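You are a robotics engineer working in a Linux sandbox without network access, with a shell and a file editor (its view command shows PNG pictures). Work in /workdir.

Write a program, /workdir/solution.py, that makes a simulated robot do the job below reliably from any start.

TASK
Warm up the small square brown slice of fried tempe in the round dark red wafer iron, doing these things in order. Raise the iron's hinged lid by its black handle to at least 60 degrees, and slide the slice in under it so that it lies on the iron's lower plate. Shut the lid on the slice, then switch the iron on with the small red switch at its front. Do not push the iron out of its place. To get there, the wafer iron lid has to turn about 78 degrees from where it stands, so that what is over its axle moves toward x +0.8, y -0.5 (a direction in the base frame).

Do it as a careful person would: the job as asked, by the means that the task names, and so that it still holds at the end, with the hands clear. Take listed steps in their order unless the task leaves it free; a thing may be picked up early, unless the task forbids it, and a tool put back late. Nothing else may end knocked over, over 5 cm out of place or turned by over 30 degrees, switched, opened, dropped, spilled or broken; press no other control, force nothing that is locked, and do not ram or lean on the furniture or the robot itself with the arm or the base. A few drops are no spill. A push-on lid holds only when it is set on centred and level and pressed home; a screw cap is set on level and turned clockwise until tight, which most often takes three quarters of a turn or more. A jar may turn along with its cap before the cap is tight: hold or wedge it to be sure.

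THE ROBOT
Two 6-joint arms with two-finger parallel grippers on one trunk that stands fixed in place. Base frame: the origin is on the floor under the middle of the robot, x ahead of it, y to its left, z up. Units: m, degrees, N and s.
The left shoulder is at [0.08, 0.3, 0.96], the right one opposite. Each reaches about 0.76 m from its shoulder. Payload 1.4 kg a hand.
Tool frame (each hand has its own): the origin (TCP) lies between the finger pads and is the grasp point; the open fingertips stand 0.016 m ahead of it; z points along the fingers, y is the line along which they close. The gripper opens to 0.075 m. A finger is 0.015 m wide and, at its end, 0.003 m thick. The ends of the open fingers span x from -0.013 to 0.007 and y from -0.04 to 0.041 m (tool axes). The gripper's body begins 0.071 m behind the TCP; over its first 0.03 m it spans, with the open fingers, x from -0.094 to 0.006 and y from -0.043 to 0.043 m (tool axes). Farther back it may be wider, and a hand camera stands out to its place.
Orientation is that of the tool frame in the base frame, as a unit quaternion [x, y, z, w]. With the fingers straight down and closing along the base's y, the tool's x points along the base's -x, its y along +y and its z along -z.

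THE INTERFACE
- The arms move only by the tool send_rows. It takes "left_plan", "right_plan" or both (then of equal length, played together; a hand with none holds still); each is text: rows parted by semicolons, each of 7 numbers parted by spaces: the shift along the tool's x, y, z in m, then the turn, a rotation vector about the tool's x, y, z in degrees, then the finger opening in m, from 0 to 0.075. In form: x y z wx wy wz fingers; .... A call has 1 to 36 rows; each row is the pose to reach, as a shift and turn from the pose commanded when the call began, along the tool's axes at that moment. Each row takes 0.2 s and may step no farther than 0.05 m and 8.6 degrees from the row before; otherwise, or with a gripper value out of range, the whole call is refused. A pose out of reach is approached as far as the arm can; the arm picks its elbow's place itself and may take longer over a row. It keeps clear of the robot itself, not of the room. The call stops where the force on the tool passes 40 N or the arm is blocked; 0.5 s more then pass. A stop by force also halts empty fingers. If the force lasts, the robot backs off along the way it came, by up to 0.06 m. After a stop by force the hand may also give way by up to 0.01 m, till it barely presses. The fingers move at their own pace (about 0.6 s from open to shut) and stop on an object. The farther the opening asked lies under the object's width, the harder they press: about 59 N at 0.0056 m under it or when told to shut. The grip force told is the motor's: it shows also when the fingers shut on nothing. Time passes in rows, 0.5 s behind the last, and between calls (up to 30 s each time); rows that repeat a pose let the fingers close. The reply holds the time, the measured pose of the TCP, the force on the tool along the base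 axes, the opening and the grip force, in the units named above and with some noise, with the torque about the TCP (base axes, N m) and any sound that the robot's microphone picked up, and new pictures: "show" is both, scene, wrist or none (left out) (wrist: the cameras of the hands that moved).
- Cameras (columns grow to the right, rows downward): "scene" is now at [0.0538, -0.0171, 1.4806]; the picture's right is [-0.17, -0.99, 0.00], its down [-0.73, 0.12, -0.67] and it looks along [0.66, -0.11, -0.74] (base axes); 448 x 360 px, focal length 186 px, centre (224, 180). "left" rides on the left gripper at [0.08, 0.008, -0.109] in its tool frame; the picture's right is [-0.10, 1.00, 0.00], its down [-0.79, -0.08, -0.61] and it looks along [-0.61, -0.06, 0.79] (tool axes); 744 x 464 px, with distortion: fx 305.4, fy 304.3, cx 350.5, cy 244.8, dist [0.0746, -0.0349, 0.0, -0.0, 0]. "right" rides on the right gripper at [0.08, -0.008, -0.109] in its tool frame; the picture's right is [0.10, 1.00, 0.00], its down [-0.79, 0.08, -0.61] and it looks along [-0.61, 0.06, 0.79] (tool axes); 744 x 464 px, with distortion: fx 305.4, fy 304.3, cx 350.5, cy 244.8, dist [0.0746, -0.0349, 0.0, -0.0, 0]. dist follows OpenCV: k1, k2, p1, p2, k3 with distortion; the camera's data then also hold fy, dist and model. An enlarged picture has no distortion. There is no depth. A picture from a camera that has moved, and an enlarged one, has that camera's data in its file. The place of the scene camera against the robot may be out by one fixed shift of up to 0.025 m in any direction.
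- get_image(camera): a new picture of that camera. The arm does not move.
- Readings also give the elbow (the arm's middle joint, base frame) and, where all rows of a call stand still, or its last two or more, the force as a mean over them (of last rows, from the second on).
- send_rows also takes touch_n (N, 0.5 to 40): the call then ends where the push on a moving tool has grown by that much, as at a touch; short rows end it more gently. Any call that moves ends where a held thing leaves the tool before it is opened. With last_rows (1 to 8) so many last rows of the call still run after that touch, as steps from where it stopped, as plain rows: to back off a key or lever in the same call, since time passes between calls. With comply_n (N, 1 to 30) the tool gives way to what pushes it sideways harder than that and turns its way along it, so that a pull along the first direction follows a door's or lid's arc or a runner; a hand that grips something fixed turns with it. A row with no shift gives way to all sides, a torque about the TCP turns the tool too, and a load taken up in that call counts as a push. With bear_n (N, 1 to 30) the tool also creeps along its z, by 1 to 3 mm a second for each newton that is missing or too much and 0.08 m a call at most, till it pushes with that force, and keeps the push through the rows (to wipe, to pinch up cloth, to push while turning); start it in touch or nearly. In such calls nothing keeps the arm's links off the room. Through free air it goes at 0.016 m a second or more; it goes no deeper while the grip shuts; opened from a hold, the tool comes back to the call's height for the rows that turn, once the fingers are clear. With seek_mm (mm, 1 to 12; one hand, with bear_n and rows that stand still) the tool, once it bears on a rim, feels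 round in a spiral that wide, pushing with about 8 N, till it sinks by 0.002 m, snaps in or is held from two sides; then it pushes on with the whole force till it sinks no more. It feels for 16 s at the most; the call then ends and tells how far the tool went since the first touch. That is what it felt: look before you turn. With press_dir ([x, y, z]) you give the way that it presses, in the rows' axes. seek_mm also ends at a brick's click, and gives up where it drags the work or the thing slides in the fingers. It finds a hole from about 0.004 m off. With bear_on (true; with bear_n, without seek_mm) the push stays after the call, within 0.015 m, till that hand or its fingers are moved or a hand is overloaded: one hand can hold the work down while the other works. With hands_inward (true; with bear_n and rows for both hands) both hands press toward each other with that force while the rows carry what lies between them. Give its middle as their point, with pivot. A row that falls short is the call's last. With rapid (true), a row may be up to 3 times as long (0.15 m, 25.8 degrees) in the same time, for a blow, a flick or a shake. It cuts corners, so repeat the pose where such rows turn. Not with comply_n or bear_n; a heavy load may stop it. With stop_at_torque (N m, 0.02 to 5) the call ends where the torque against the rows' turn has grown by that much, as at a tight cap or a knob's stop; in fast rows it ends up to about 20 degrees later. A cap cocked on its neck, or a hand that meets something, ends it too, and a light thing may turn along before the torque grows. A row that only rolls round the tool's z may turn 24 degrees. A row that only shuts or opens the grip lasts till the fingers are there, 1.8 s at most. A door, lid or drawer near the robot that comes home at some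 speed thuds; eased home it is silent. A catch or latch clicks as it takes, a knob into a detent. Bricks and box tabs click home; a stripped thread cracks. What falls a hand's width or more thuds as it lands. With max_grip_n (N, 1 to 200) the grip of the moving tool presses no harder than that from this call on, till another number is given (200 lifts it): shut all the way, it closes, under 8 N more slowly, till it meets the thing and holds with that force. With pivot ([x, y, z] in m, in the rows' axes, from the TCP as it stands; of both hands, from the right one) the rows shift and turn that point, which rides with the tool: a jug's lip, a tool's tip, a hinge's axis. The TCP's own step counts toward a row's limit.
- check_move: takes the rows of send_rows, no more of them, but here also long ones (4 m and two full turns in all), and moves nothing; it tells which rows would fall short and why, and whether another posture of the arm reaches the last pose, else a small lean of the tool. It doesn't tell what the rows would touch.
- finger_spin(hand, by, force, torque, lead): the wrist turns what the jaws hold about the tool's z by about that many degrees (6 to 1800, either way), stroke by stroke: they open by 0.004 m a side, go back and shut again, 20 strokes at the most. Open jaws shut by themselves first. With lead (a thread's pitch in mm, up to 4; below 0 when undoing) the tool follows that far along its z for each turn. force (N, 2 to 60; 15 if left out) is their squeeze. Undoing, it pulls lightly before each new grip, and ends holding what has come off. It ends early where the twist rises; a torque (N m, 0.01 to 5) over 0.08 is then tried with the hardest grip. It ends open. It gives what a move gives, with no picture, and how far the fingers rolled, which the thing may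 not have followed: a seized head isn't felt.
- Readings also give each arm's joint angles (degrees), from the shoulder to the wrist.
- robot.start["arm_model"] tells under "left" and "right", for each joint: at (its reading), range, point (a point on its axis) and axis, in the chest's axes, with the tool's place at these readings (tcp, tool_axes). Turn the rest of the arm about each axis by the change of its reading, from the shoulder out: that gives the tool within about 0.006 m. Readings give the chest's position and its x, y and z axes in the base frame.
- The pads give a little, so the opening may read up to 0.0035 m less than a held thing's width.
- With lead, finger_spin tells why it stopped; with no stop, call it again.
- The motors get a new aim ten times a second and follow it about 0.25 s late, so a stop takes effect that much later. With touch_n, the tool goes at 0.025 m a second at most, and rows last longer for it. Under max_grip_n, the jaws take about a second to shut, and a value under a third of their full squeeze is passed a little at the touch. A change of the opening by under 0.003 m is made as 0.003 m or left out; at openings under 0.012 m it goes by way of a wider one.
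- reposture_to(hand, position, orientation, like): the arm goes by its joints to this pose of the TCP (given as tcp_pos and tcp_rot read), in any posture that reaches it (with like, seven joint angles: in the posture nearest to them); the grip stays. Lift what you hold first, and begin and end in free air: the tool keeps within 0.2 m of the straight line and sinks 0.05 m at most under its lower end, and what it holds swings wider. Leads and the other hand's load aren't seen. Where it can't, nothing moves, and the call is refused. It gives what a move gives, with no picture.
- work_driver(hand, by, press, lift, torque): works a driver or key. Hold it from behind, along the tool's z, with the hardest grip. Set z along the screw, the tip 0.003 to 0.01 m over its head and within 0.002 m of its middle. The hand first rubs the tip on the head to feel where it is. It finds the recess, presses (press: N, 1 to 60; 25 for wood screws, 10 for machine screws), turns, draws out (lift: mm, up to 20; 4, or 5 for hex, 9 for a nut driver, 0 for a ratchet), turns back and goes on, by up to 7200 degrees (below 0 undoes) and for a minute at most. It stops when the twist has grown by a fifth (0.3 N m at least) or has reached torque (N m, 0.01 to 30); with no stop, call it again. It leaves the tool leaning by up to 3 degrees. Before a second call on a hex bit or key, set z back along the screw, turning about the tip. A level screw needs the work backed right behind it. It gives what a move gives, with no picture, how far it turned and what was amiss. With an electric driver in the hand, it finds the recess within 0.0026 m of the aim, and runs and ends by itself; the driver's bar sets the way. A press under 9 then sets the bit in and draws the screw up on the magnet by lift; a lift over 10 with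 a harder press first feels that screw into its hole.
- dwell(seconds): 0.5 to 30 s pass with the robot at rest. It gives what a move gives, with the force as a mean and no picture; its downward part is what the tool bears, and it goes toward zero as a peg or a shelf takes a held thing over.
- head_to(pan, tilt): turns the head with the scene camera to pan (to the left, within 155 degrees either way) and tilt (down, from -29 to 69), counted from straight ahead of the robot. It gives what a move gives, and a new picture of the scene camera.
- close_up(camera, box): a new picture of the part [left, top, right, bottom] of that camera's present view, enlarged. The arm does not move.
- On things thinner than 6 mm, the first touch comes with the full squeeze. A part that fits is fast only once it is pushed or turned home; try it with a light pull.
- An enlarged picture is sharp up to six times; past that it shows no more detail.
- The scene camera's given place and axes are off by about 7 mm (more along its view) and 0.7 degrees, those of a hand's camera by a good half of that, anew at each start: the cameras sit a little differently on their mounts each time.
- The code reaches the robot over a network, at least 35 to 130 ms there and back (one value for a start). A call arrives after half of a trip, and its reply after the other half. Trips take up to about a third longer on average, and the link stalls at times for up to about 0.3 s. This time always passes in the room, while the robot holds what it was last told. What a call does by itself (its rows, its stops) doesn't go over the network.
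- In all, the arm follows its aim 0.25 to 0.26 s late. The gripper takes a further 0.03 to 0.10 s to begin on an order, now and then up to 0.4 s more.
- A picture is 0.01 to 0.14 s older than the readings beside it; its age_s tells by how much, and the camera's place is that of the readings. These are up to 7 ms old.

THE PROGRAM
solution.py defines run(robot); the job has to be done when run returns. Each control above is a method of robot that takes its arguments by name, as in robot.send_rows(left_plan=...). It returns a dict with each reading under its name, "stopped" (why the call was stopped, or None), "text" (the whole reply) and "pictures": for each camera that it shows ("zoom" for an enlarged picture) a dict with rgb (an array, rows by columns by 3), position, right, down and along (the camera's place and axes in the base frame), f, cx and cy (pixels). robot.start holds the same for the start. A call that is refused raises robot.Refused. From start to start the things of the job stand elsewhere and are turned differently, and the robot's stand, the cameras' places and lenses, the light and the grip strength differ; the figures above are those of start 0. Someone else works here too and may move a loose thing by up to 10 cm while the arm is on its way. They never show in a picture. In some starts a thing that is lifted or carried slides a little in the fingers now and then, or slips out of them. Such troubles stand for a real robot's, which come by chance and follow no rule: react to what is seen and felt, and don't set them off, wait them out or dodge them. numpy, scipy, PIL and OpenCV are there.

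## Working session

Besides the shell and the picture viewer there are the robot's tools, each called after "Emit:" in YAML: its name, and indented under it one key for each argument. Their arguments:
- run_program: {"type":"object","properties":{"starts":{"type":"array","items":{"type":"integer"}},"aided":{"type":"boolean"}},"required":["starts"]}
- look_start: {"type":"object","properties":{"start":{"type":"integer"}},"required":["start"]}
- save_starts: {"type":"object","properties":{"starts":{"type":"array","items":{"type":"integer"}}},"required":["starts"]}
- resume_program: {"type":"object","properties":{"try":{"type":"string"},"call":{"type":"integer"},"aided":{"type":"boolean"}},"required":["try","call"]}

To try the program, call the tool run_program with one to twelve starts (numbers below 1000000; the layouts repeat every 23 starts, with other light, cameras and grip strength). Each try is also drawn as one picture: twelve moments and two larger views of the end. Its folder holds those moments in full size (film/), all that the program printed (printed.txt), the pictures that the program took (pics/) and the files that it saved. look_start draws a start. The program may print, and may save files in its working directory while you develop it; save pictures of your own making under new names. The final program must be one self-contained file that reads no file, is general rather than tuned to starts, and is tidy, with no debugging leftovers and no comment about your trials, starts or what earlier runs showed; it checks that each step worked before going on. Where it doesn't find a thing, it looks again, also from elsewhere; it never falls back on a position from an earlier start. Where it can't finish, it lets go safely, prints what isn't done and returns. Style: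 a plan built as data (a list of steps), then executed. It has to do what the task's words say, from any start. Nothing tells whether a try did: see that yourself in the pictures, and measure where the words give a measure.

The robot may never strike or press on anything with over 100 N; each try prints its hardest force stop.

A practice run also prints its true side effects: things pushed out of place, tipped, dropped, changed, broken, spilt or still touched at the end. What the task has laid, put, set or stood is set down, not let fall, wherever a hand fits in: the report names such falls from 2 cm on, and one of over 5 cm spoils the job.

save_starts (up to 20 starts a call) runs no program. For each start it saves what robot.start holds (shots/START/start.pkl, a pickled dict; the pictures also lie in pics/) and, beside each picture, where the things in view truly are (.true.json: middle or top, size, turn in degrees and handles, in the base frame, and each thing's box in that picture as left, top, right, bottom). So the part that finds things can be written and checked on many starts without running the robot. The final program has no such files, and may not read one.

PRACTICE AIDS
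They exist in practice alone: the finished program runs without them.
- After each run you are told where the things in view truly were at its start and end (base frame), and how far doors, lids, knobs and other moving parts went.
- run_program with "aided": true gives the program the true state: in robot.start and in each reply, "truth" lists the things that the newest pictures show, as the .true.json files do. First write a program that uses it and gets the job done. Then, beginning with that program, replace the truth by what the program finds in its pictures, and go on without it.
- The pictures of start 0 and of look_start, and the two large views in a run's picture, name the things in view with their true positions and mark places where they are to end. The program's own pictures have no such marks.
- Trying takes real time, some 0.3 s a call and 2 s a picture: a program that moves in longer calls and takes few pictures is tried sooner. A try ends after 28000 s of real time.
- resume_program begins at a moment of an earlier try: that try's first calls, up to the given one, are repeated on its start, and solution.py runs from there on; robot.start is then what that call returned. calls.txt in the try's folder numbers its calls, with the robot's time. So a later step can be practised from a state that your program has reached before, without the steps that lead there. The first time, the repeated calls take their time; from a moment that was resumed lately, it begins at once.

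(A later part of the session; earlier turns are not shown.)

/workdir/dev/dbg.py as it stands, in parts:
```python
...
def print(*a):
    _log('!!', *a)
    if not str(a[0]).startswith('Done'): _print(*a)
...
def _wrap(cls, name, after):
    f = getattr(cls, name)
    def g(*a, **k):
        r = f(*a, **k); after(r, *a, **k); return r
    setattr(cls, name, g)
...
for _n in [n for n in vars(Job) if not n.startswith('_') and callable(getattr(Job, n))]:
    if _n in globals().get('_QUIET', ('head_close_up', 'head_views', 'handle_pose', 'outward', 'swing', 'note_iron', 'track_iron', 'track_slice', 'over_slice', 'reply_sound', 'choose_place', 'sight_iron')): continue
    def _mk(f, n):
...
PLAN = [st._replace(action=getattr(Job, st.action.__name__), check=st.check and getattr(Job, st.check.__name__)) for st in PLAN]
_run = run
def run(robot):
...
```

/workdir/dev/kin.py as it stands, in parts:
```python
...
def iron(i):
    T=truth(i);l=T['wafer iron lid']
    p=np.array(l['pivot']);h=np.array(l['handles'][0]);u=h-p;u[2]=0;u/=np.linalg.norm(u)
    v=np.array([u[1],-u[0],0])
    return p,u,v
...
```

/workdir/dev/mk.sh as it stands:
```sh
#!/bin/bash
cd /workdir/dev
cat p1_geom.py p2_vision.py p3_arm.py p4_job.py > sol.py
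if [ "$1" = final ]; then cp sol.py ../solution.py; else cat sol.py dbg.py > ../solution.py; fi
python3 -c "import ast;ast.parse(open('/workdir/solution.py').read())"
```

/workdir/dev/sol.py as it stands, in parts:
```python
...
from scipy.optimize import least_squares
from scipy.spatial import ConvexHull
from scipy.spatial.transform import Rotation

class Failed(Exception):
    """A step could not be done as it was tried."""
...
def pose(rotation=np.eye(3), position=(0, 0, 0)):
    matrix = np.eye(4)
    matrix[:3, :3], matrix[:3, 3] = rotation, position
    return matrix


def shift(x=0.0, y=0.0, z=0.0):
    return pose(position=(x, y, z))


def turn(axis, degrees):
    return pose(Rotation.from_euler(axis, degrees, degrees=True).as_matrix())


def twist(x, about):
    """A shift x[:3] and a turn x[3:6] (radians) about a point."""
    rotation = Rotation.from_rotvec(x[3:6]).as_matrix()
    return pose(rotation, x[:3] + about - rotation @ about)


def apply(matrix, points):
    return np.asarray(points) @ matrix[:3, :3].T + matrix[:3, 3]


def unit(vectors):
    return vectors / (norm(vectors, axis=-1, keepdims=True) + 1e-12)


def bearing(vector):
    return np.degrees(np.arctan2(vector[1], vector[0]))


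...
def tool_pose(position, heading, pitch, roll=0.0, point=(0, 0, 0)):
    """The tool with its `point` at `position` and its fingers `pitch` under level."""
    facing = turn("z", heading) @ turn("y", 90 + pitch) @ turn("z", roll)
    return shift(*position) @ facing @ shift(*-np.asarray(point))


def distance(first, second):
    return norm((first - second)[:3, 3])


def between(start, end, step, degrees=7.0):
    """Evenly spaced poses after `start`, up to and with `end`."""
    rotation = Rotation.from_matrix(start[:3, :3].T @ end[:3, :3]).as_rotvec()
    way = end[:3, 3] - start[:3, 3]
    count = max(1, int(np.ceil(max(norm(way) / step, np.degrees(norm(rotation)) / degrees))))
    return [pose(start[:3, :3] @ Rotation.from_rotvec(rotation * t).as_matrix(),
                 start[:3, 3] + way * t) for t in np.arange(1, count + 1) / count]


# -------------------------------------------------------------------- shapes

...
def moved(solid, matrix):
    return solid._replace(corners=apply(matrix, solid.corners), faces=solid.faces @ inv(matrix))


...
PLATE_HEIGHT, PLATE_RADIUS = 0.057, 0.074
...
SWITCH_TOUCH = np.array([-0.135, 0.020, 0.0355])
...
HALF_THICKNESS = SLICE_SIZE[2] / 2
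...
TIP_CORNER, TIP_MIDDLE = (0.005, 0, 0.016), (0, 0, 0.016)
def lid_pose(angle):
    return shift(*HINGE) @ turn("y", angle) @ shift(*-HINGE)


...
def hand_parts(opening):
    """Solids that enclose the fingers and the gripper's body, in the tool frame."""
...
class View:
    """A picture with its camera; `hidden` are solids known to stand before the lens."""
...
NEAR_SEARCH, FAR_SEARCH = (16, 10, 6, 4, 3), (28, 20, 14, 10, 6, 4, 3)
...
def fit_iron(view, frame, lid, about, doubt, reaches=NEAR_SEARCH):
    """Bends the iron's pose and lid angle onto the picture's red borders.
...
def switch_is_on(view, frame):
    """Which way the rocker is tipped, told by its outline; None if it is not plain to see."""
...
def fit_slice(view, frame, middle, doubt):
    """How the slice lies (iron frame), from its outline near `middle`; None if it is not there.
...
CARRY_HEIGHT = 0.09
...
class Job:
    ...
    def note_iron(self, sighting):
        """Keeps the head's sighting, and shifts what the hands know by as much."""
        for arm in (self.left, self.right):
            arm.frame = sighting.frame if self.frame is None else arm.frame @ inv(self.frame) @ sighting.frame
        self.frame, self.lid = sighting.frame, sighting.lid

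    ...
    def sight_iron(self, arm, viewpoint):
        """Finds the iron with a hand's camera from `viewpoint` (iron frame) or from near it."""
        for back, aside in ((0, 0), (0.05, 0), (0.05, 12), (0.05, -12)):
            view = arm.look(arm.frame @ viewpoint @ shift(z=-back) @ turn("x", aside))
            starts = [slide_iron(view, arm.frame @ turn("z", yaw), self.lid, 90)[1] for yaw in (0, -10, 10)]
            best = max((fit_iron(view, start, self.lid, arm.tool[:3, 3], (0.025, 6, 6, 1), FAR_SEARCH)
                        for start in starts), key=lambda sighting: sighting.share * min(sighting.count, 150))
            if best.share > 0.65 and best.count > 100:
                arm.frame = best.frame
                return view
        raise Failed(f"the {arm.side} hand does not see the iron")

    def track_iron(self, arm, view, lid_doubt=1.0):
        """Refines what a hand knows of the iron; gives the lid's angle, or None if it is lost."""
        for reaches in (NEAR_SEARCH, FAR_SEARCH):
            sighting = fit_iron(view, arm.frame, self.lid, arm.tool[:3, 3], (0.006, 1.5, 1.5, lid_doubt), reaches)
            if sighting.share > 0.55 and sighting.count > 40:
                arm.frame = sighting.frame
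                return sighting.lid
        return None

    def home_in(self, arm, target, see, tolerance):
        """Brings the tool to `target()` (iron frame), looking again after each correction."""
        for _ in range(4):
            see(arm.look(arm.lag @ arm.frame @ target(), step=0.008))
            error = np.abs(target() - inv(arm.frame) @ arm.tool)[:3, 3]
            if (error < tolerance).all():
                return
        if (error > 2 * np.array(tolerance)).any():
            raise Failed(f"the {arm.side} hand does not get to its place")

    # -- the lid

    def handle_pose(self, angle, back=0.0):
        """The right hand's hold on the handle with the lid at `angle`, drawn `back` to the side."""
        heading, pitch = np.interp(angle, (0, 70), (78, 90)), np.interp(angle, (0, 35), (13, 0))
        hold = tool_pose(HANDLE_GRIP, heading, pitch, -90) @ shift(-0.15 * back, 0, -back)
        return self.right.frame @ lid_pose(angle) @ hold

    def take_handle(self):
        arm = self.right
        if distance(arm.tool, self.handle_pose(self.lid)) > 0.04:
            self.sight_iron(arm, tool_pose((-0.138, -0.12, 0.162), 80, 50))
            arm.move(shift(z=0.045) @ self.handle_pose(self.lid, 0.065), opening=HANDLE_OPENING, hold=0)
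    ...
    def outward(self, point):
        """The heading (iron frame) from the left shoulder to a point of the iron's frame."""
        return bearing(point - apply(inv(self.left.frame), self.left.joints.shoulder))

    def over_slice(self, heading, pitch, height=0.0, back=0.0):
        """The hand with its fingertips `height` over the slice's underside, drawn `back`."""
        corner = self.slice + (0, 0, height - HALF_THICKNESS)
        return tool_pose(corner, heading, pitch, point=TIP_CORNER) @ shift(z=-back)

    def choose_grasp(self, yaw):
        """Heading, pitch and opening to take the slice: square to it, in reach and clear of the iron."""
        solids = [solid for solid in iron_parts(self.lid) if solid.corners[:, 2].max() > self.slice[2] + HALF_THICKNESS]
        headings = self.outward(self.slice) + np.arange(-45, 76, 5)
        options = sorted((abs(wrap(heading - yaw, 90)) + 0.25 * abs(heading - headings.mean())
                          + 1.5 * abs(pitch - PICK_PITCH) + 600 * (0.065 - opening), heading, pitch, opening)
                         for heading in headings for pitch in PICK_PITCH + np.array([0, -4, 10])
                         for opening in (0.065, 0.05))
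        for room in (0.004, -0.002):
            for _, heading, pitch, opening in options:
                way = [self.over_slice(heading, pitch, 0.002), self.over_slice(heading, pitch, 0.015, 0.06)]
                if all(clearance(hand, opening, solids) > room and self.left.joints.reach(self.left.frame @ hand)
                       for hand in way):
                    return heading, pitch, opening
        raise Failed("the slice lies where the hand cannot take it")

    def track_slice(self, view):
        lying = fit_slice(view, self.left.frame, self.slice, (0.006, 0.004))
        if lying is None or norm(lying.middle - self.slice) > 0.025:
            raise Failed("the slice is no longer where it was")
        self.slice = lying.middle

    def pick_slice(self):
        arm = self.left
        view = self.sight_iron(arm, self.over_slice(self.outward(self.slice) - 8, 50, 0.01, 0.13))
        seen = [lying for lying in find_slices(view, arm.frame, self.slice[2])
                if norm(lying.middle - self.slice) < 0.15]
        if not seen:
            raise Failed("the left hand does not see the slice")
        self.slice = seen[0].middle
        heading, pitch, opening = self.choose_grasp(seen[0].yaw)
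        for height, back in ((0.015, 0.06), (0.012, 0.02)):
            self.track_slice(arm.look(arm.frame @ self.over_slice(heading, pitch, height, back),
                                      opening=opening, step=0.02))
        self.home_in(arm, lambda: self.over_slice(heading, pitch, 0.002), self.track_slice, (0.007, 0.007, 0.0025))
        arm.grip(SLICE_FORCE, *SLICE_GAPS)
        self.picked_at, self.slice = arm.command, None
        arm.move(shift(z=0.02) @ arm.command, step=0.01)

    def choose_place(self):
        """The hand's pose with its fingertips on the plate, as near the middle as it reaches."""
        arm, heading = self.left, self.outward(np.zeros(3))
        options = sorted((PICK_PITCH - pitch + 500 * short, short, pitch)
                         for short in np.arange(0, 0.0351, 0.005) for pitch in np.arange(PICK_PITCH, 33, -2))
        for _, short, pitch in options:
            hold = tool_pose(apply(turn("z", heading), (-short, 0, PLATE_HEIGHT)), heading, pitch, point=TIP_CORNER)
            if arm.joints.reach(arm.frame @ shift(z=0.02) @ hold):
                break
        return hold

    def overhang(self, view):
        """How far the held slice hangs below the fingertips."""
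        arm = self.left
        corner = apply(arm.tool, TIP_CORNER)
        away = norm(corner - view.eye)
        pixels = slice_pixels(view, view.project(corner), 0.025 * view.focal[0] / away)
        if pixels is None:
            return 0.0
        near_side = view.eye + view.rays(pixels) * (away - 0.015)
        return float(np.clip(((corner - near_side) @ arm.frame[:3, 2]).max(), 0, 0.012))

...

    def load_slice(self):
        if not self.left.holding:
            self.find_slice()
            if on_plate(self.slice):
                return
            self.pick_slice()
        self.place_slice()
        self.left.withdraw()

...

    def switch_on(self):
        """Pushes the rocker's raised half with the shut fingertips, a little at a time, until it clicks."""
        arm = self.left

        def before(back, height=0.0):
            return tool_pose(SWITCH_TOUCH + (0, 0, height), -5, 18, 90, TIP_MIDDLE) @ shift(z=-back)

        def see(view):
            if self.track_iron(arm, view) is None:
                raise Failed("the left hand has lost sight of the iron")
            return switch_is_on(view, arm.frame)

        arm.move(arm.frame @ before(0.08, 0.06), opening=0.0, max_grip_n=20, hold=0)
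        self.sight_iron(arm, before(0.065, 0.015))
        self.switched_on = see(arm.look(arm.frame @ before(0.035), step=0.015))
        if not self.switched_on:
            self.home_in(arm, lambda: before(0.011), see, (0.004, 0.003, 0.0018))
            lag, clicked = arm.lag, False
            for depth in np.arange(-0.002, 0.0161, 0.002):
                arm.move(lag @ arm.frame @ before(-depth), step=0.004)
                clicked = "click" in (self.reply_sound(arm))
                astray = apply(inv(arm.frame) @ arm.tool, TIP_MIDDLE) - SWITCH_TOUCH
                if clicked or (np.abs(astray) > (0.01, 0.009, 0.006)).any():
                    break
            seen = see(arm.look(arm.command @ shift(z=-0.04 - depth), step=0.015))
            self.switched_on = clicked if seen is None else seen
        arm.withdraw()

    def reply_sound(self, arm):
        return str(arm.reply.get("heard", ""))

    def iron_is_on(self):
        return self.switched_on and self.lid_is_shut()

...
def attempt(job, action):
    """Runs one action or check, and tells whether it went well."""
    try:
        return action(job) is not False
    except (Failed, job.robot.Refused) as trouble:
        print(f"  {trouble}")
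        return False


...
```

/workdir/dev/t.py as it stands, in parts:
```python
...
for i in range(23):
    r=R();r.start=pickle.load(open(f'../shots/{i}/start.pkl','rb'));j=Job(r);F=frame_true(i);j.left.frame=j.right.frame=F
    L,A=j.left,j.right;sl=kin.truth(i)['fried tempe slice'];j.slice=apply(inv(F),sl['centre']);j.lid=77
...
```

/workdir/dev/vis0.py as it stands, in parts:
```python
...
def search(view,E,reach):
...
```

View /workdir/viz/a.png

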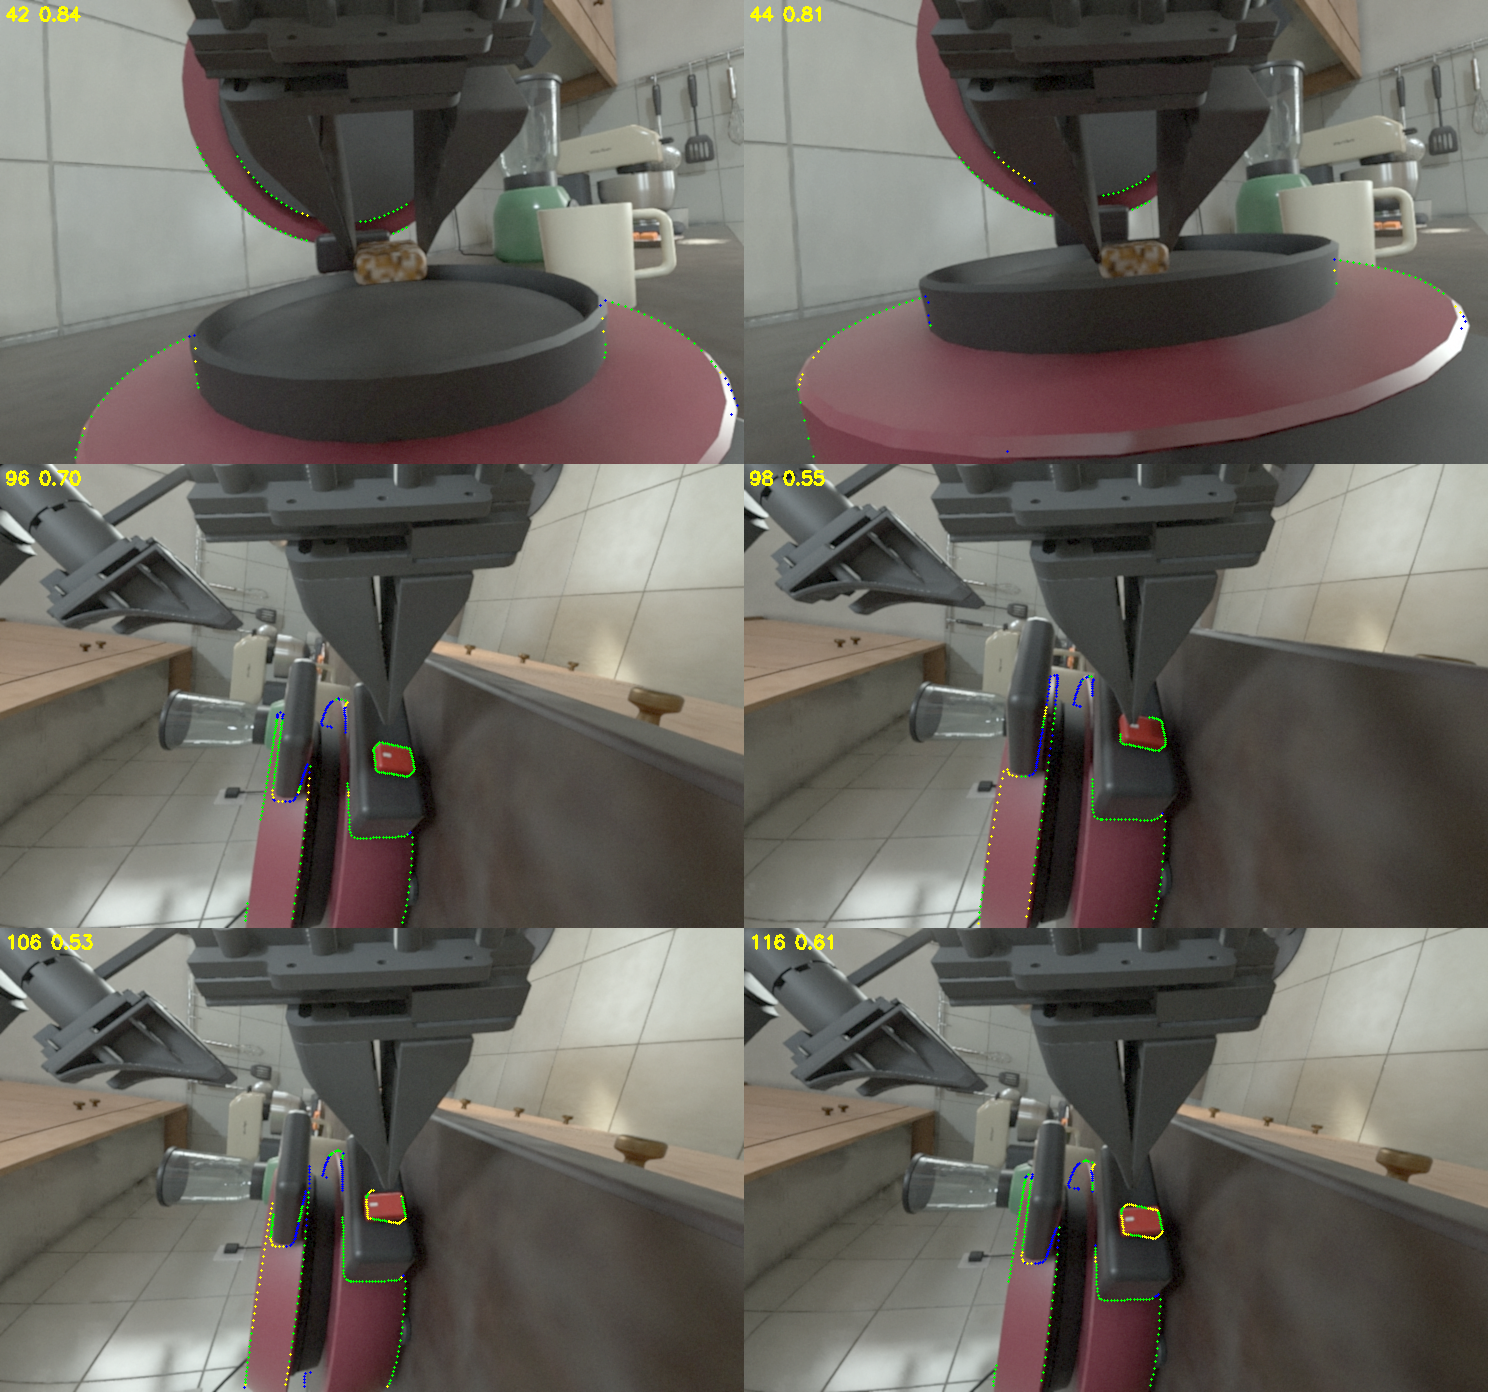

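```bash
cd /workdir/dev; cp sol.py sol_v012.py; cat > p3_arm.py <<'E'


# ---------------------------------------------------------------------- arms

WIDE = 0.075
MOST_ROWS, ROW_LENGTH, ROW_TURN = 36, 0.045, 8.0
JOINT_MARGIN = np.array([[3, 3], [3, 3], [26, 3], [3, 3], [6, 6], [5, 5]])
LEVER = 0.1     # weighs a turn (radians) against a shift


def difference(target, actual):
    turned = Rotation.from_matrix(target[:3, :3] @ actual[:3, :3].T).as_rotvec()
    return np.r_[(target - actual)[:3, 3], LEVER * turned]


class Joints:
    """An arm's chain of joints (radians): what it reaches, and how far its readings err."""

    def __init__(self, start, side):
        model = start["arm_model"][side]
        self.moving = [i for i, (low, high) in enumerate(model["range"]) if high > low]
        chest = pose(np.array(start["chest axes"]).T, start["chest position"])
        self.first = np.radians(model["at"])[self.moving]
        self.limits = np.radians(np.array(model["range"])[self.moving] + JOINT_MARGIN * (1, -1))
        self.pivots = apply(chest, np.array(model["point"])[self.moving])
        self.axes = unit(np.array(model["axis"])[self.moving] @ chest[:3, :3].T)
        self.tool = chest @ pose(np.array(model["tool_axes"]).T, model["tcp"])
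        self.shoulder = self.pivots[0]
        self.errors = np.zeros(9)   # of the six joints, then of the head camera's place
        self.doubt = np.diag([np.radians(2)] * 6 + [0.015] * 3) ** 2

    def chain(self, angles):
        """The tool's pose at these angles, and how it changes with each of them."""
        matrix, placed = np.eye(4), []
        for pivot, axis, angle in zip(self.pivots, self.axes, angles - self.first):
            placed.append((apply(matrix, pivot), matrix[:3, :3] @ axis))
            matrix = matrix @ twist(np.r_[0, 0, 0, axis * angle], pivot)
        tool = matrix @ self.tool
        return tool, np.array([np.r_[np.cross(axis, tool[:3, 3] - pivot), LEVER * axis] for pivot, axis in placed]).T

    def solve(self, target):
        """The angles that bring the tool nearest to the target, with room to spare."""
        angles = self.first.copy()
        angles[0] += np.radians(bearing(target[:3, 3] - self.shoulder)) * np.sign(self.axes[0, 2])
        for _ in range(30):
            tool, slopes = self.chain(angles)
            miss = difference(target, tool)
            if norm(miss) < 0.0005:
                break
            slopes[:, np.where(slopes.T @ miss < 0, angles <= self.limits[:, 0], angles >= self.limits[:, 1])] = 0
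            step = np.linalg.solve(slopes.T @ slopes + 1e-4 * np.eye(6), slopes.T @ miss)
            angles = np.clip(angles + np.clip(step, -0.26, 0.26), *self.limits.T)
        return angles

    def nearest(self, target):
        """The target itself if it is in reach, else the reachable pose next to it."""
        tool = self.chain(self.solve(target))[0]
        return target if norm(difference(target, tool)) < 0.0005 else tool

    def reach(self, target):
        return self.nearest(target) is target

    def misreading(self, angles):
        """What takes the tool's true pose to its reading, in this posture."""
        return self.chain(angles)[0] @ inv(self.chain(angles + self.errors[:6])[0])

    def learn(self, angles, seen):
        """Weighs in a sighting of the tool's true pose (one step of a Kalman filter)."""
        tool, slopes = self.chain(angles + self.errors[:6])
        slopes = np.c_[slopes, np.eye(6, 3)]
        miss = difference(seen, shift(*self.errors[6:]) @ tool)
        gain = self.doubt @ slopes.T @ inv(slopes @ self.doubt @ slopes.T + 0.002 ** 2 * np.eye(6))
        self.errors = self.errors + gain @ miss
        self.doubt = self.doubt - gain @ slopes @ self.doubt


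class Arm:
    """One arm with its gripper and camera.  Poses are as the arm reads them, unless told."""

    def __init__(self, robot, side):
        self.robot, self.side, self.reply = robot, side, robot.start
        self.joints = Joints(robot.start, side)
        self.command = self.tool
        self.opening = WIDE
        self.least_gap = None        # set while the fingers are shut on something
        self.offset = np.zeros(3)    # of the camera from its given place, in tool axes
        self.iron = None             # the iron's true pose, as well as this arm knows it

    @property
    def tool(self):
        return pose(Rotation.from_quat(self.reply[self.side + "_tcp_rot"]).as_matrix(),
                    self.reply[self.side + "_tcp_pos"])

    @property
    def angles(self):
        return np.radians(self.reply[self.side + "_joint angles"])[self.joints.moving]

    @property
    def gap(self):
        return self.reply[self.side + "_opening"]

    @property
    def holding(self):
        return self.least_gap is not None and self.gap > self.least_gap

    @property
    def lag(self):
        """The shift by which the command now stands beyond the tool."""
        return shift(*(self.command - self.tool)[:3, 3])

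    @property
    def frame(self):
        """The iron's pose among the readings of the present posture."""
        return self.joints.misreading(self.angles) @ self.iron

    @property
    def place(self):
        """The tool's pose in the iron's frame."""
        return inv(self.frame) @ self.tool

    def at(self, place):
        """The reading at which the tool will stand at `place` in the iron's frame."""
        target = self.iron @ place
        return self.joints.misreading(self.joints.solve(target) - self.joints.errors[:6]) @ target

    def note_frame(self, frame, head_frame):
        """Takes in where this hand's camera has just seen the iron."""
        upright = shift(*head_frame[:3, 3]) @ turn("z", bearing(head_frame[:, 0]))
        self.joints.learn(self.angles, upright @ inv(frame) @ self.tool)
        self.iron = inv(self.joints.misreading(self.angles)) @ frame

    def near_body(self, forward, height, heading, pitch):
        """A pose `forward` of the shoulder and `height` above it."""
        return tool_pose(self.joints.shoulder + (forward, 0, height), heading, pitch)

    def _send(self, rows, **options):
        """One call of send_rows; tells why it ended early, if it did."""
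        plan = []
        for target in rows:
            local = inv(self.command) @ target
            row = (*local[:3, 3], *Rotation.from_matrix(local[:3, :3]).as_rotvec(degrees=True), self.opening)
            plan.append(" ".join(f"{value:.5f}" for value in row))
        self.reply = self.robot.send_rows(**{self.side + "_plan": "; ".join(plan)}, **options)
        why = self.reply["stopped"] or ("out of reach" if "out of reach" in self.reply["text"] else None)
        self.command = self.tool if why else rows[-1]
        return why

    def _close(self, **options):
        """Keeps the hand still until the closing fingers have come to rest."""
        for _ in range(6):
            before = self.gap
            self._send([self.command] * 3, **options)
            if abs(self.gap - before) < 0.0006:
                break

    def move(self, *poses, opening=None, step=0.035, hold=1, **options):
        """Goes through the poses on straight lines, `step` a row, and rests `hold` rows."""
        self.opening = self.opening if opening is None else opening
        path = [self.joints.nearest(target) for target in route([self.command, *poses], step)] or [self.command]
        path += path[-1:] * hold
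        while path:
            path = route([self.command, *path], ROW_LENGTH, ROW_TURN)
            rows = path[:MOST_ROWS]
            why, done = self._send(rows, **options), len(rows)
            if why and "left the tool" in why and self.least_gap:
                done = 1 + int(np.argmin([distance(row, self.tool) for row in rows]))
                self._close()
            elif why:
                raise Failed(f"the {self.side} arm fell short: {why}")
            if self.least_gap and not self.holding:
                raise Failed(f"the {self.side} hand lost its hold")
            path = path[done:]

    def grip(self, force, least_gap, most_gap):
        """Shuts the fingers on a thing that leaves them between the two gaps."""
        self.opening = 0.0
        self._close(max_grip_n=force)
        if not least_gap < self.gap < most_gap:
            raise Failed(f"the {self.side} hand missed its hold")
        self.least_gap = least_gap

    def release(self, opening):
        self.least_gap = None
        self.move(opening=opening, hold=2)

    def look(self, *poses, **options):
        """Moves, comes to rest and takes a picture."""
        self.move(*poses, hold=2, **options)
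        picture = self.robot.get_image(camera=self.side)["pictures"][self.side]
        hand = [moved(solid, self.tool) for solid in hand_parts(max(self.gap, 0))]
        return View(picture, self.tool[:3, :3] @ self.offset, hand)

    def withdraw(self):
        """Backs out along the fingers, rises, and comes to rest near the body."""
        rest = self.near_body(0.30, 0.14, 0, 45)
        if distance(rest, self.command) > 0.1:
            back = self.command @ shift(z=-0.07)
            self.move(back, step=0.02, hold=0)
            self.move(shift(z=max(rest[2, 3] - 0.06 - back[2, 3], 0)) @ back, rest)
E
python3 - <<'E'
s=open('p1_geom.py').read()
old=s[s.index("def between("):s.index("# -------------------------------------------------------------------- shapes")]
new='''def route(poses, step, degrees=7.0):
    """The poses after the first, with more put in between so that no step is longer than told."""
    path = []
    for start, end in zip(poses, poses[1:]):
        rotation = Rotation.from_matrix(start[:3, :3].T @ end[:3, :3]).as_rotvec()
        way = end[:3, 3] - start[:3, 3]
        count = max(1, int(np.ceil(max(norm(way) / step, np.degrees(norm(rotation)) / degrees))))
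        path += [pose(start[:3, :3] @ Rotation.from_rotvec(rotation * t).as_matrix(), start[:3, 3] + way * t)
                 for t in np.arange(1, count + 1) / count]
    return path


'''
s=s.replace(old,new).replace("from scipy.spatial import ConvexHull\n","from scipy.spatial import ConvexHull, QhullError\n")
open('p1_geom.py','w').write(s)

s=open('p4_job.py').read()
def rep(a,b,n=1):
    global s
    assert s.count(a)==n,(a,s.count(a))
    s=s.replace(a,b)
def repfn(name,nxt,new):
    global s
    i=s.index("    def "+name+"(");j=s.index(nxt,i+10)
    s=s[:i]+new+s[j:]
rep("arm.frame = sighting.frame if self.frame is None else arm.frame @ inv(self.frame) @ sighting.frame","arm.iron = sighting.frame if self.frame is None else arm.iron @ inv(self.frame) @ sighting.frame")
rep("arm.look(arm.frame @ viewpoint @ shift(z=-back) @ turn(\"x\", aside))","arm.look(arm.at(viewpoint @ shift(z=-back) @ turn(\"x\", aside)))")
rep("                arm.frame = best.frame\n","                arm.note_frame(best.frame, self.frame)\n")
repfn("track_iron","    # -- the lid",'''    def track_iron(self, arm, view, lid_doubt=1.0):
        """Refines what a hand knows of the iron; gives the lid's angle, or None if it is lost."""
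        best = None
        for reaches in (NEAR_SEARCH, FAR_SEARCH):
            sighting = fit_iron(view, arm.frame, self.lid, arm.tool[:3, 3], (0.006, 1.5, 1.5, lid_doubt), reaches)
            best = sighting if best is None or sighting.share > best.share else best
            if best.share > 0.7:
                break
        if best.share < 0.4 or best.count < 30:
            return None
        arm.note_frame(best.frame, self.frame)
        return best.lid

    def home_in(self, arm, target, see, tolerance, grounded=False):
        """Brings the tool to `target()` (iron frame), correcting by eye along the axes that are off.

        A `grounded` tool has a surface under it, so it cannot be too low.
        """
        aim = arm.lag @ arm.at(target())
        for _ in range(5):
            see(arm.look(aim, step=0.008))
            error = (target() - arm.place)[:3, 3]
            error[2] = min(error[2], 0) if grounded else error[2]
            off = np.abs(error) / tolerance
            if (off < 1).all():
                return
            aim = shift(*arm.frame[:3, :3] @ (error * (off >= 1))) @ arm.command
        if (off > 2).any():
            raise Failed(f"the {arm.side} hand does not get to its place")

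''')
rep("return self.right.frame @ lid_pose(angle) @ hold","return self.right.at(lid_pose(angle) @ hold)")
rep("apply(inv(self.left.frame), self.left.joints.shoulder)","apply(inv(self.left.iron), self.left.joints.shoulder)")
rep("self.left.joints.reach(self.left.frame @ hand)","self.left.joints.reach(self.left.at(hand))")
rep("""            self.track_slice(arm.look(arm.frame @ self.over_slice(heading, pitch, height, back),
                                      opening=opening, step=0.02))
        self.home_in(arm, lambda: self.over_slice(heading, pitch, 0.002), self.track_slice, (0.007, 0.007, 0.0025))
""","""            self.track_slice(arm.look(arm.at(self.over_slice(heading, pitch, height, back)), opening=opening, step=0.02))
        self.home_in(arm, lambda: self.over_slice(heading, pitch, 0.002), self.track_slice,
                     (0.007, 0.007, 0.002), grounded=True)
""")
rep("arm.joints.reach(arm.frame @ shift(z=0.02) @ hold)","arm.joints.reach(arm.at(shift(z=0.02) @ hold))")
repfn("overhang","    def load_slice",'''    def set_down(self, hold):
        """Lowers the left hand until its fingertips are at the plate or the slice bears on it."""
        arm = self.left
        arm.move(arm.lag @ arm.at(hold), step=0.006)
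        height = (arm.place - hold)[2, 3]
        for _ in range(4):
            if height < 0.003:
                break
            arm.move(shift(z=-min(height, 0.008)) @ arm.command, step=0.004)
            before, height = height, (arm.place - hold)[2, 3]
            if before - height < 0.001:
                break
        if height > 0.018:
            raise Failed("the slice does not get down to the plate")

    def place_slice(self):
        arm, hold = self.left, self.choose_place()
        rise = max(CARRY_HEIGHT - apply(arm.place, TIP_CORNER)[2], 0)
        arm.move(arm.at(shift(z=rise) @ arm.place), step=0.02, hold=0)
        for short, height in ((0.12, CARRY_HEIGHT), (0.02, CARRY_HEIGHT - 0.005), (0.0, PLATE_HEIGHT + 0.018)):
            before = shift(*-short * unit(hold[:2, 2]), height - PLATE_HEIGHT)
            if self.track_iron(arm, arm.look(arm.at(before @ hold), step=0.02)) is None:
                raise Failed("the left hand has lost sight of the iron")
            hold = self.choose_place()
        self.set_down(shift(z=0.002) @ hold)
        arm.release(min(arm.gap + 0.022, WIDE))
        view = arm.look(arm.at(shift(z=0.012) @ hold @ shift(z=-0.06)), step=0.015)
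        self.track_iron(arm, view)
        lying = fit_slice(view, arm.frame, apply(hold, TIP_CORNER) + (0, 0, HALF_THICKNESS), (0.03, 0.004))
        self.slice = lying.middle if lying else None

''')
repfn("switch_on","    def iron_is_on",'''    def switch_on(self):
        """Pushes the rocker's raised half with the shut fingertips, a little at a time, until it clicks."""
        arm = self.left

        def before(back, height=0.0):
            return tool_pose(SWITCH_TOUCH + (0, 0, height), -5, 18, 90, TIP_MIDDLE) @ shift(z=-back)

        def see(view):
            if self.track_iron(arm, view) is None:
                raise Failed("the left hand has lost sight of the iron")
            return switch_is_on(view, arm.frame)

        arm.move(arm.at(before(0.08, 0.06)), opening=0.0, max_grip_n=20, hold=0)
        self.sight_iron(arm, before(0.065, 0.015))
        self.switched_on = see(arm.look(arm.at(before(0.035)), step=0.015))
        if not self.switched_on:
            self.home_in(arm, lambda: before(0.011), see, (0.004, 0.003, 0.0018))
            lag, clicked = arm.lag, False
            for depth in np.arange(-0.002, 0.0161, 0.002):
                arm.move(lag @ arm.at(before(-depth)), step=0.004)
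                clicked = "click" in str(arm.reply.get("heard"))
                astray = apply(arm.place, TIP_MIDDLE) - SWITCH_TOUCH
                if clicked or (np.abs(astray) > (0.01, 0.009, 0.006)).any():
                    break
            seen = see(arm.look(arm.command @ shift(z=-0.04 - depth), step=0.015))
            self.switched_on = clicked if seen is None else seen
        arm.withdraw()

''')
rep("except (Failed, job.robot.Refused) as trouble:","except (Failed, job.robot.Refused, QhullError, ValueError) as trouble:")
open('p4_job.py','w').write(s)

s=open('t.py').read()
s=s.replace("j.left.frame=j.right.frame=F","j.left.iron=j.right.iron=F")
open('t.py','w').write(s)
s=open('dbg.py').read()
s=s.replace("'reply_sound', ","").replace("_run = run","_wrap(Joints, 'learn', lambda r, j, *a: _STATE.__setitem__('errors', np.r_[np.degrees(j.errors[:6]), j.errors[6:] * 1000]))\n_run = run")
open('dbg.py','w').write(s)
E
head -c 200 p2_vision.py | head -5; tail -n 3 p2_vision.py; head -n 4 p4_job.py; ./mk.sh; time python3 t.py
```

```text
# -------------------------------------------------------------------- vision

class View:
    """A picture with its camera; `hidden` are solids known to stand before the lens."""

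        if lying:
            found.append(lying._replace(middle=middle))
    return sorted(found, key=lambda lying: lying.misfit)
# ----------------------------------------------------------------------- job

LID_OPEN, LID_ENOUGH, LID_SHUT = 77.0, 66.0, 3.0
HANDLE_FORCE, HANDLE_GAPS, HANDLE_OPENING = 7.0, (0.008, 0.034), 0.05
0 yyyyyyyyyy y 40 -1 46.0 0.065 (array([ 0.,  0., 57.]), 42, 'yyy') yyyyy 0.2s
1 yyyyyyyyyy y 25 -3 46.0 0.065 (array([ 0.,  0., 57.]), 46, 'yyy') yyyyy 0.0s
2 yyyyyyyyyy y 10 0 46.0 0.065 (array([ 0.,  0., 57.]), 46, 'yyy') yyyyy 0.0s
3 yyyyyyyyyy y 40 -1 46.0 0.065 (array([ 0.,  0., 57.]), 44, 'yyy') yyyyy 0.1s
4 yyyyyyyyyy y 15 -2 46.0 0.065 (array([ 0.,  0., 57.]), 46, 'yyy') yyyyy 0.0s
5 yyyyyyyyyy y 25 0 46.0 0.065 (array([ 0.,  0., 57.]), 44, 'yyy') yyyyy 0.1s
6 yyyyyyyyyy y 50 1 46.0 0.065 (array([ 0.,  0., 57.]), 44, 'yyy') yyyyy 0.1s
7 yyyyyyyyyy y -30 1 46.0 0.065 (array([ 0.,  0., 57.]), 36, 'yyy') yyyyy 0.6s
8 yyyyyyyyyy y 55 0 46.0 0.065 (array([ 0.,  0., 57.]), 46, 'yyy') yyyyy 0.0s
9 yyyyyyyyyy y -25 1 46.0 0.065 (array([ 0.,  0., 57.]), 46, 'yyy') yyyyy 0.0s
10 yyyyyyyyyy y -30 1 46.0 0.065 (array([ 0.,  0., 57.]), 46, 'yyy') yyyyy 0.0s
11 yyyyyyyyyy y -5 0 46.0 0.065 (array([ 0.,  0., 57.]), 40, 'yyy') yyyyy 0.3s
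12 yyyyyyyyyy y 25 -1 46.0 0.065 (array([-20.,   4.,  57.]), 34, 'yyy') yyyyy 2.1s
13 yyyyyyyyyy y -5 3 46.0 0.065 (array([ 0.,  0., 57.]), 38, 'yyy') yyyyy 0.5s
14 yyyyyyyyyy y 15 -2 46.0 0.065 (array([ 0.,  0., 57.]), 46, 'yyy') yyyyy 0.0s
15 yyyyyyyyyy y 55 -1 46.0 0.065 (array([ 0.,  0., 57.]), 44, 'yyy') yyyyy 0.1s
16 yyyyyyyyyy y 55 0 46.0 0.065 (array([ 0.,  0., 57.]), 42, 'yyy') yyyyy 0.1s
17 yyyyyyyyyy y -30 1 46.0 0.065 (array([ 0.,  0., 57.]), 34, 'yyy') yyyyy 0.6s
18 yyyyyyyyyy y -20 2 46.0 0.065 (array([ 0.,  0., 57.]), 44, 'yyy') yyyyy 0.1s
19 yy(0)(1)yyyyyy y 15 3 46.0 0.065 (array([ 0.,  0., 57.]), 36, 'yyy') yyyyy 0.7s
20 yyyyyyyyyy y 5 0 46.0 0.065 (array([ 0.,  0., 57.]), 46, 'yyy') yyyyy 0.0s
21 yyyyyyyyyy y 20 -2 46.0 0.065 (array([ 0.,  0., 57.]), 46, 'yyy') yyyyy 0.0s
22 yyyyyyyyyy y 35 -2 46.0 0.065 (array([ 0.,  0., 57.]), 46, 'yyy') yyyyy 0.0s
real	0m10.967s
user	0m10.792s
sys	0m0.156s
```

```bash
cd /workdir/dev; cat > sm.py <<'E'
import sys,re,glob
for d in sorted(sum((glob.glob('/workdir/runs/'+a+'*') for a in sys.argv[1:]),[]),key=lambda d:(d.split('/')[-1][:3],int(d.split('start')[1]))):
    try: L=open(d+'/log.txt').read().splitlines()
    except OSError: print(d,'no log');continue
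    out=[];n=0;iron=[]
    for l in L:
        m=re.match(r'#(\d+) t([\d.]+)',l)
        if m: n,t=m.groups()
        if l.startswith('!!') and 'Done:' not in l: out.append('@%s %s'%(n,l[3:].strip()[:90]))
        if l.startswith('<') and l.strip().endswith('False'): out.append('@%s %s'%(n,l))
        m=re.search(r'IRON (\[.*\])',l)
        if m: iron.append('@%s%s'%(n,re.sub(r'\s+',' ',m.group(1))))
        m=re.search(r'heard: ([a-z ,]*)',l)
        if m and m.group(1).strip()!='click': out.append('@%s heard %s'%(n,m.group(1)))
    sh=[float(x) for x in re.findall(r'iron@\d+ share ([\d.]+)','\n'.join(L))]
    print(d.split('/')[-1],'calls',n,'t',t,'done',sum('Done:' in l for l in L),'iron',' '.join(iron[-3:]),'|',' ; '.join(out))
E
./mk.sh
```

```text
(no output)
```

Emit:
run_program:
  starts: [19,0,7,17,3,8]
  aided: true

```text
start 19: the program ran to its end; ended at 126 s after 79 calls; force stops 0; side effects: none; picture: runs/013_start19/film.png
truly, at the start (base frame, m): wafer iron lid middle [0.52, -0.195, 0.952], turned to -0.0 degrees (shut 0.0, open 100.0); fried tempe slice middle [0.515, 0.024, 0.874], turned -109.0 degrees; wafer iron switch middle [0.428, -0.104, 0.897], turned to -12.0 degrees (shut -12.0, open 12.0); sauce bowl middle [0.553, 0.312, 0.897], turned -96.0 degrees; enamel milk cup middle [0.546, 0.436, 0.906], turned -96.0 degrees; electric wafer iron middle [0.524, -0.198, 0.901], turned -126.0 degrees; batter jug middle [0.465, -0.482, 0.918], turned -156.0 degrees; mould top drawer middle [0.657, 0.558, 0.646], slid to 0.0 (shut 0.0, open 0.384)
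truly, at the end (base frame, m): wafer iron lid middle [0.52, -0.189, 0.952], turned to 0.1 degrees (shut 0.0, open 100.0); wafer iron switch middle [0.434, -0.093, 0.899], turned to 12.0 degrees (shut -12.0, open 12.0); electric wafer iron middle [0.524, -0.192, 0.901], turned -129.0 degrees; batter jug middle [0.465, -0.482, 0.918], turned -156.0 degrees; sauce bowl middle [0.553, 0.312, 0.897], turned -96.0 degrees; enamel milk cup middle [0.546, 0.436, 0.906], turned -96.0 degrees; electric wafer iron cord middle [0.764, -0.391, 0.969]
truly, parts that move: wafer iron lid turns from 0 (shut) to 100 (open) degrees: -0 at the start, -0 to 76.5 on the way, 0.1 at the end; wafer iron switch turns from -12 (shut) to 12 (open) degrees: -12 at the start, -12 to 12 on the way, 12 at the end; mould top drawer slides from 0 (shut) to 384 (open) mm: 0 at the start, 0 to 0 on the way, 0 at the end; peanut mill crank turns from 0 (shut) to 360 (open) degrees: 0 at the start, 0 to 0 on the way, 0 at the end

start 0: the program ran to its end; ended at 124 s after 76 calls; force stops 0; side effects: none; picture: runs/013_start0/film.png
truly, at the start (base frame, m): wafer iron lid middle [0.528, -0.146, 0.952], turned to -0.0 degrees (shut 0.0, open 100.0); fried tempe slice middle [0.524, 0.061, 0.874], turned -76.0 degrees; wafer iron switch middle [0.43, -0.06, 0.897], turned to -12.0 degrees (shut -12.0, open 12.0); batter jug middle [0.489, -0.435, 0.918], turned -152.0 degrees; sauce bowl middle [0.533, 0.363, 0.897], turned -92.0 degrees; electric wafer iron middle [0.532, -0.148, 0.901], turned -122.0 degrees; enamel milk cup middle [0.518, 0.485, 0.906], turned -92.0 degrees
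truly, at the end (base frame, m): wafer iron lid middle [0.527, -0.143, 0.952], turned to 0.1 degrees (shut 0.0, open 100.0); wafer iron switch middle [0.433, -0.054, 0.899], turned to 11.9 degrees (shut -12.0, open 12.0); sauce bowl middle [0.533, 0.363, 0.897], turned -92.0 degrees; batter jug middle [0.489, -0.435, 0.918], turned -152.0 degrees; electric wafer iron middle [0.531, -0.146, 0.901], turned -124.0 degrees; electric wafer iron cord middle [0.785, -0.329, 0.966]
truly, parts that move: wafer iron lid turns from 0 (shut) to 100 (open) degrees: -0 at the start, -0 to 74.9 on the way, 0.1 at the end; wafer iron switch turns from -12 (shut) to 12 (open) degrees: -12 at the start, -12 to 11.9 on the way, 11.9 at the end; peanut mill crank turns from 0 (shut) to 360 (open) degrees: 0 at the start, 0 to 0 on the way, 0 at the end

start 7: the program ran to its end; ended at 129 s after 81 calls; force stops 0; side effects: none; picture: runs/013_start7/film.png
truly, at the start (base frame, m): wafer iron lid middle [0.563, -0.148, 0.952], turned to -0.0 degrees (shut 0.0, open 100.0); fried tempe slice middle [0.556, 0.047, 0.874], turned 122.0 degrees; wafer iron switch middle [0.463, -0.065, 0.897], turned to -12.0 degrees (shut -12.0, open 12.0); sauce bowl middle [0.553, 0.36, 0.897], turned -91.0 degrees; batter jug middle [0.532, -0.438, 0.918], turned -151.0 degrees; electric wafer iron middle [0.567, -0.151, 0.901], turned -121.0 degrees; enamel milk cup middle [0.535, 0.482, 0.906], turned -91.0 degrees; electric wafer iron cord middle [0.829, -0.324, 0.963]
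truly, at the end (base frame, m): wafer iron lid middle [0.562, -0.146, 0.952], turned to 0.1 degrees (shut 0.0, open 100.0); wafer iron switch middle [0.465, -0.06, 0.899], turned to 12.0 degrees (shut -12.0, open 12.0); sauce bowl middle [0.553, 0.36, 0.897], turned -91.0 degrees; batter jug middle [0.532, -0.438, 0.918], turned -151.0 degrees; electric wafer iron middle [0.566, -0.148, 0.901], turned -123.0 degrees
truly, parts that move: wafer iron lid turns from 0 (shut) to 100 (open) degrees: -0 at the start, -0 to 77.4 on the way, 0.1 at the end; wafer iron switch turns from -12 (shut) to 12 (open) degrees: -12 at the start, -12 to 12 on the way, 12 at the end; peanut mill crank turns from 0 (shut) to 360 (open) degrees: 0 at the start, 0 to 0 on the way, 0 at the end

start 17: the program ran to its end; ended at 125 s after 78 calls; force stops 0; side effects: none; picture: runs/013_start17/film.png
truly, at the start (base frame, m): wafer iron lid middle [0.611, -0.097, 0.952], turned to -0.0 degrees (shut 0.0, open 100.0); fried tempe slice middle [0.578, 0.105, 0.874], turned 38.0 degrees; wafer iron switch middle [0.513, -0.012, 0.897], turned to -12.0 degrees (shut -12.0, open 12.0); batter jug middle [0.576, -0.386, 0.918], turned -152.0 degrees; sauce bowl middle [0.609, 0.412, 0.897], turned -92.0 degrees; electric wafer iron middle [0.615, -0.099, 0.901], turned -122.0 degrees; enamel milk cup middle [0.593, 0.534, 0.906], turned -92.0 degrees; utensil top drawer middle [0.661, -0.585, 0.678], slid to 0.0 (shut 0.0, open 0.384)
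truly, at the end (base frame, m): wafer iron lid middle [0.611, -0.094, 0.952], turned to 0.1 degrees (shut 0.0, open 100.0); wafer iron switch middle [0.515, -0.006, 0.899], turned to 11.9 degrees (shut -12.0, open 12.0); batter jug middle [0.576, -0.386, 0.918], turned -152.0 degrees; sauce bowl middle [0.609, 0.412, 0.897], turned -92.0 degrees; electric wafer iron middle [0.615, -0.097, 0.901], turned -124.0 degrees
truly, parts that move: wafer iron lid turns from 0 (shut) to 100 (open) degrees: -0 at the start, -0 to 74.6 on the way, 0.1 at the end; wafer iron switch turns from -12 (shut) to 12 (open) degrees: -12 at the start, -12 to 11.9 on the way, 11.9 at the end; utensil top drawer slides from 0 (shut) to 384 (open) mm: 0 at the start, 0 to 0 on the way, 0 at the end; peanut mill crank turns from 0 (shut) to 360 (open) degrees: 0 at the start, 0 to 0 on the way, 0 at the end

start 3: the program ran to its end; ended at 125 s after 79 calls; force stops 0; side effects: none; picture: runs/013_start3/film.png
truly, at the start (base frame, m): wafer iron lid middle [0.557, -0.1, 0.952], turned to -0.0 degrees (shut 0.0, open 100.0); fried tempe slice middle [0.507, 0.111, 0.874], turned 18.0 degrees; sauce bowl middle [0.522, 0.408, 0.897], turned -88.0 degrees; batter jug middle [0.541, -0.391, 0.918], turned -148.0 degrees; enamel milk cup middle [0.498, 0.529, 0.906], turned -88.0 degrees; electric wafer iron middle [0.561, -0.102, 0.901], turned -118.0 degrees; peanut mill crank middle [0.771, 0.155, 0.989], turned to 0.0 degrees (shut 0.0, open 360.0); utensil top drawer middle [0.638, -0.584, 0.678], slid to 0.0 (shut 0.0, open 0.384); electric wafer iron cord middle [0.832, -0.262, 0.963]
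truly, at the end (base frame, m): wafer iron lid middle [0.556, -0.098, 0.952], turned to 0.0 degrees (shut 0.0, open 100.0); wafer iron switch middle [0.454, -0.019, 0.899], turned to 12.0 degrees (shut -12.0, open 12.0); batter jug middle [0.541, -0.391, 0.918], turned -148.0 degrees; sauce bowl middle [0.522, 0.408, 0.897], turned -88.0 degrees; electric wafer iron middle [0.56, -0.101, 0.901], turned -119.0 degrees; peanut mill crank middle [0.771, 0.155, 0.989], turned to 0.0 degrees (shut 0.0, open 360.0)
truly, parts that move: wafer iron lid turns from 0 (shut) to 100 (open) degrees: -0 at the start, -0 to 76.7 on the way, 0 at the end; peanut mill crank turns from 0 (shut) to 360 (open) degrees: 0 at the start, 0 to 0 on the way, 0 at the end; utensil top drawer slides from 0 (shut) to 384 (open) mm: 0 at the start, 0 to 0 on the way, 0 at the end; wafer iron switch turns from -12 (shut) to 12 (open) degrees: -12 at the start, -12 to 12 on the way, 12 at the end

start 8: the program ran to its end; ended at 123 s after 75 calls; force stops 0; side effects: none; picture: runs/013_start8/film.png
truly, at the start (base frame, m): wafer iron lid middle [0.563, -0.066, 0.952], turned to -0.0 degrees (shut 0.0, open 100.0); fried tempe slice middle [0.524, 0.146, 0.874], turned -143.0 degrees; wafer iron switch middle [0.456, 0.006, 0.897], turned to -12.0 degrees (shut -12.0, open 12.0); batter jug middle [0.563, -0.358, 0.918], turned -145.0 degrees; sauce bowl middle [0.502, 0.438, 0.897], turned -85.0 degrees; electric wafer iron middle [0.568, -0.068, 0.901], turned -115.0 degrees; enamel milk cup middle [0.471, 0.558, 0.906], turned -85.0 degrees; utensil top drawer middle [0.67, -0.546, 0.678], slid to 0.0 (shut 0.0, open 0.384); blender speed dial middle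 [0.674, -0.641, 0.953], turned to 0.0 degrees (shut 0.0, open 120.0)
truly, at the end (base frame, m): wafer iron lid middle [0.563, -0.065, 0.952], turned to 0.1 degrees (shut 0.0, open 100.0); wafer iron switch middle [0.457, 0.009, 0.899], turned to 11.9 degrees (shut -12.0, open 12.0); sauce bowl middle [0.502, 0.438, 0.897], turned -85.0 degrees; batter jug middle [0.563, -0.358, 0.918], turned -145.0 degrees; electric wafer iron middle [0.567, -0.067, 0.901], turned -116.0 degrees; peanut mill crank middle [0.764, 0.2, 0.989], turned to 0.0 degrees (shut 0.0, open 360.0)
truly, parts that move: wafer iron lid turns from 0 (shut) to 100 (open) degrees: -0 at the start, -0 to 76 on the way, 0.1 at the end; wafer iron switch turns from -12 (shut) to 12 (open) degrees: -12 at the start, -12 to 11.9 on the way, 11.9 at the end; utensil top drawer slides from 0 (shut) to 384 (open) mm: 0 at the start, 0 to 0 on the way, 0 at the end; blender speed dial turns from 0 (shut) to 120 (open) degrees: 0 at the start, 0 to 0 on the way, 0 at the end; peanut mill crank turns from 0 (shut) to 360 (open) degrees: 0 at the start, 0 to 0 on the way, 0 at the end
```

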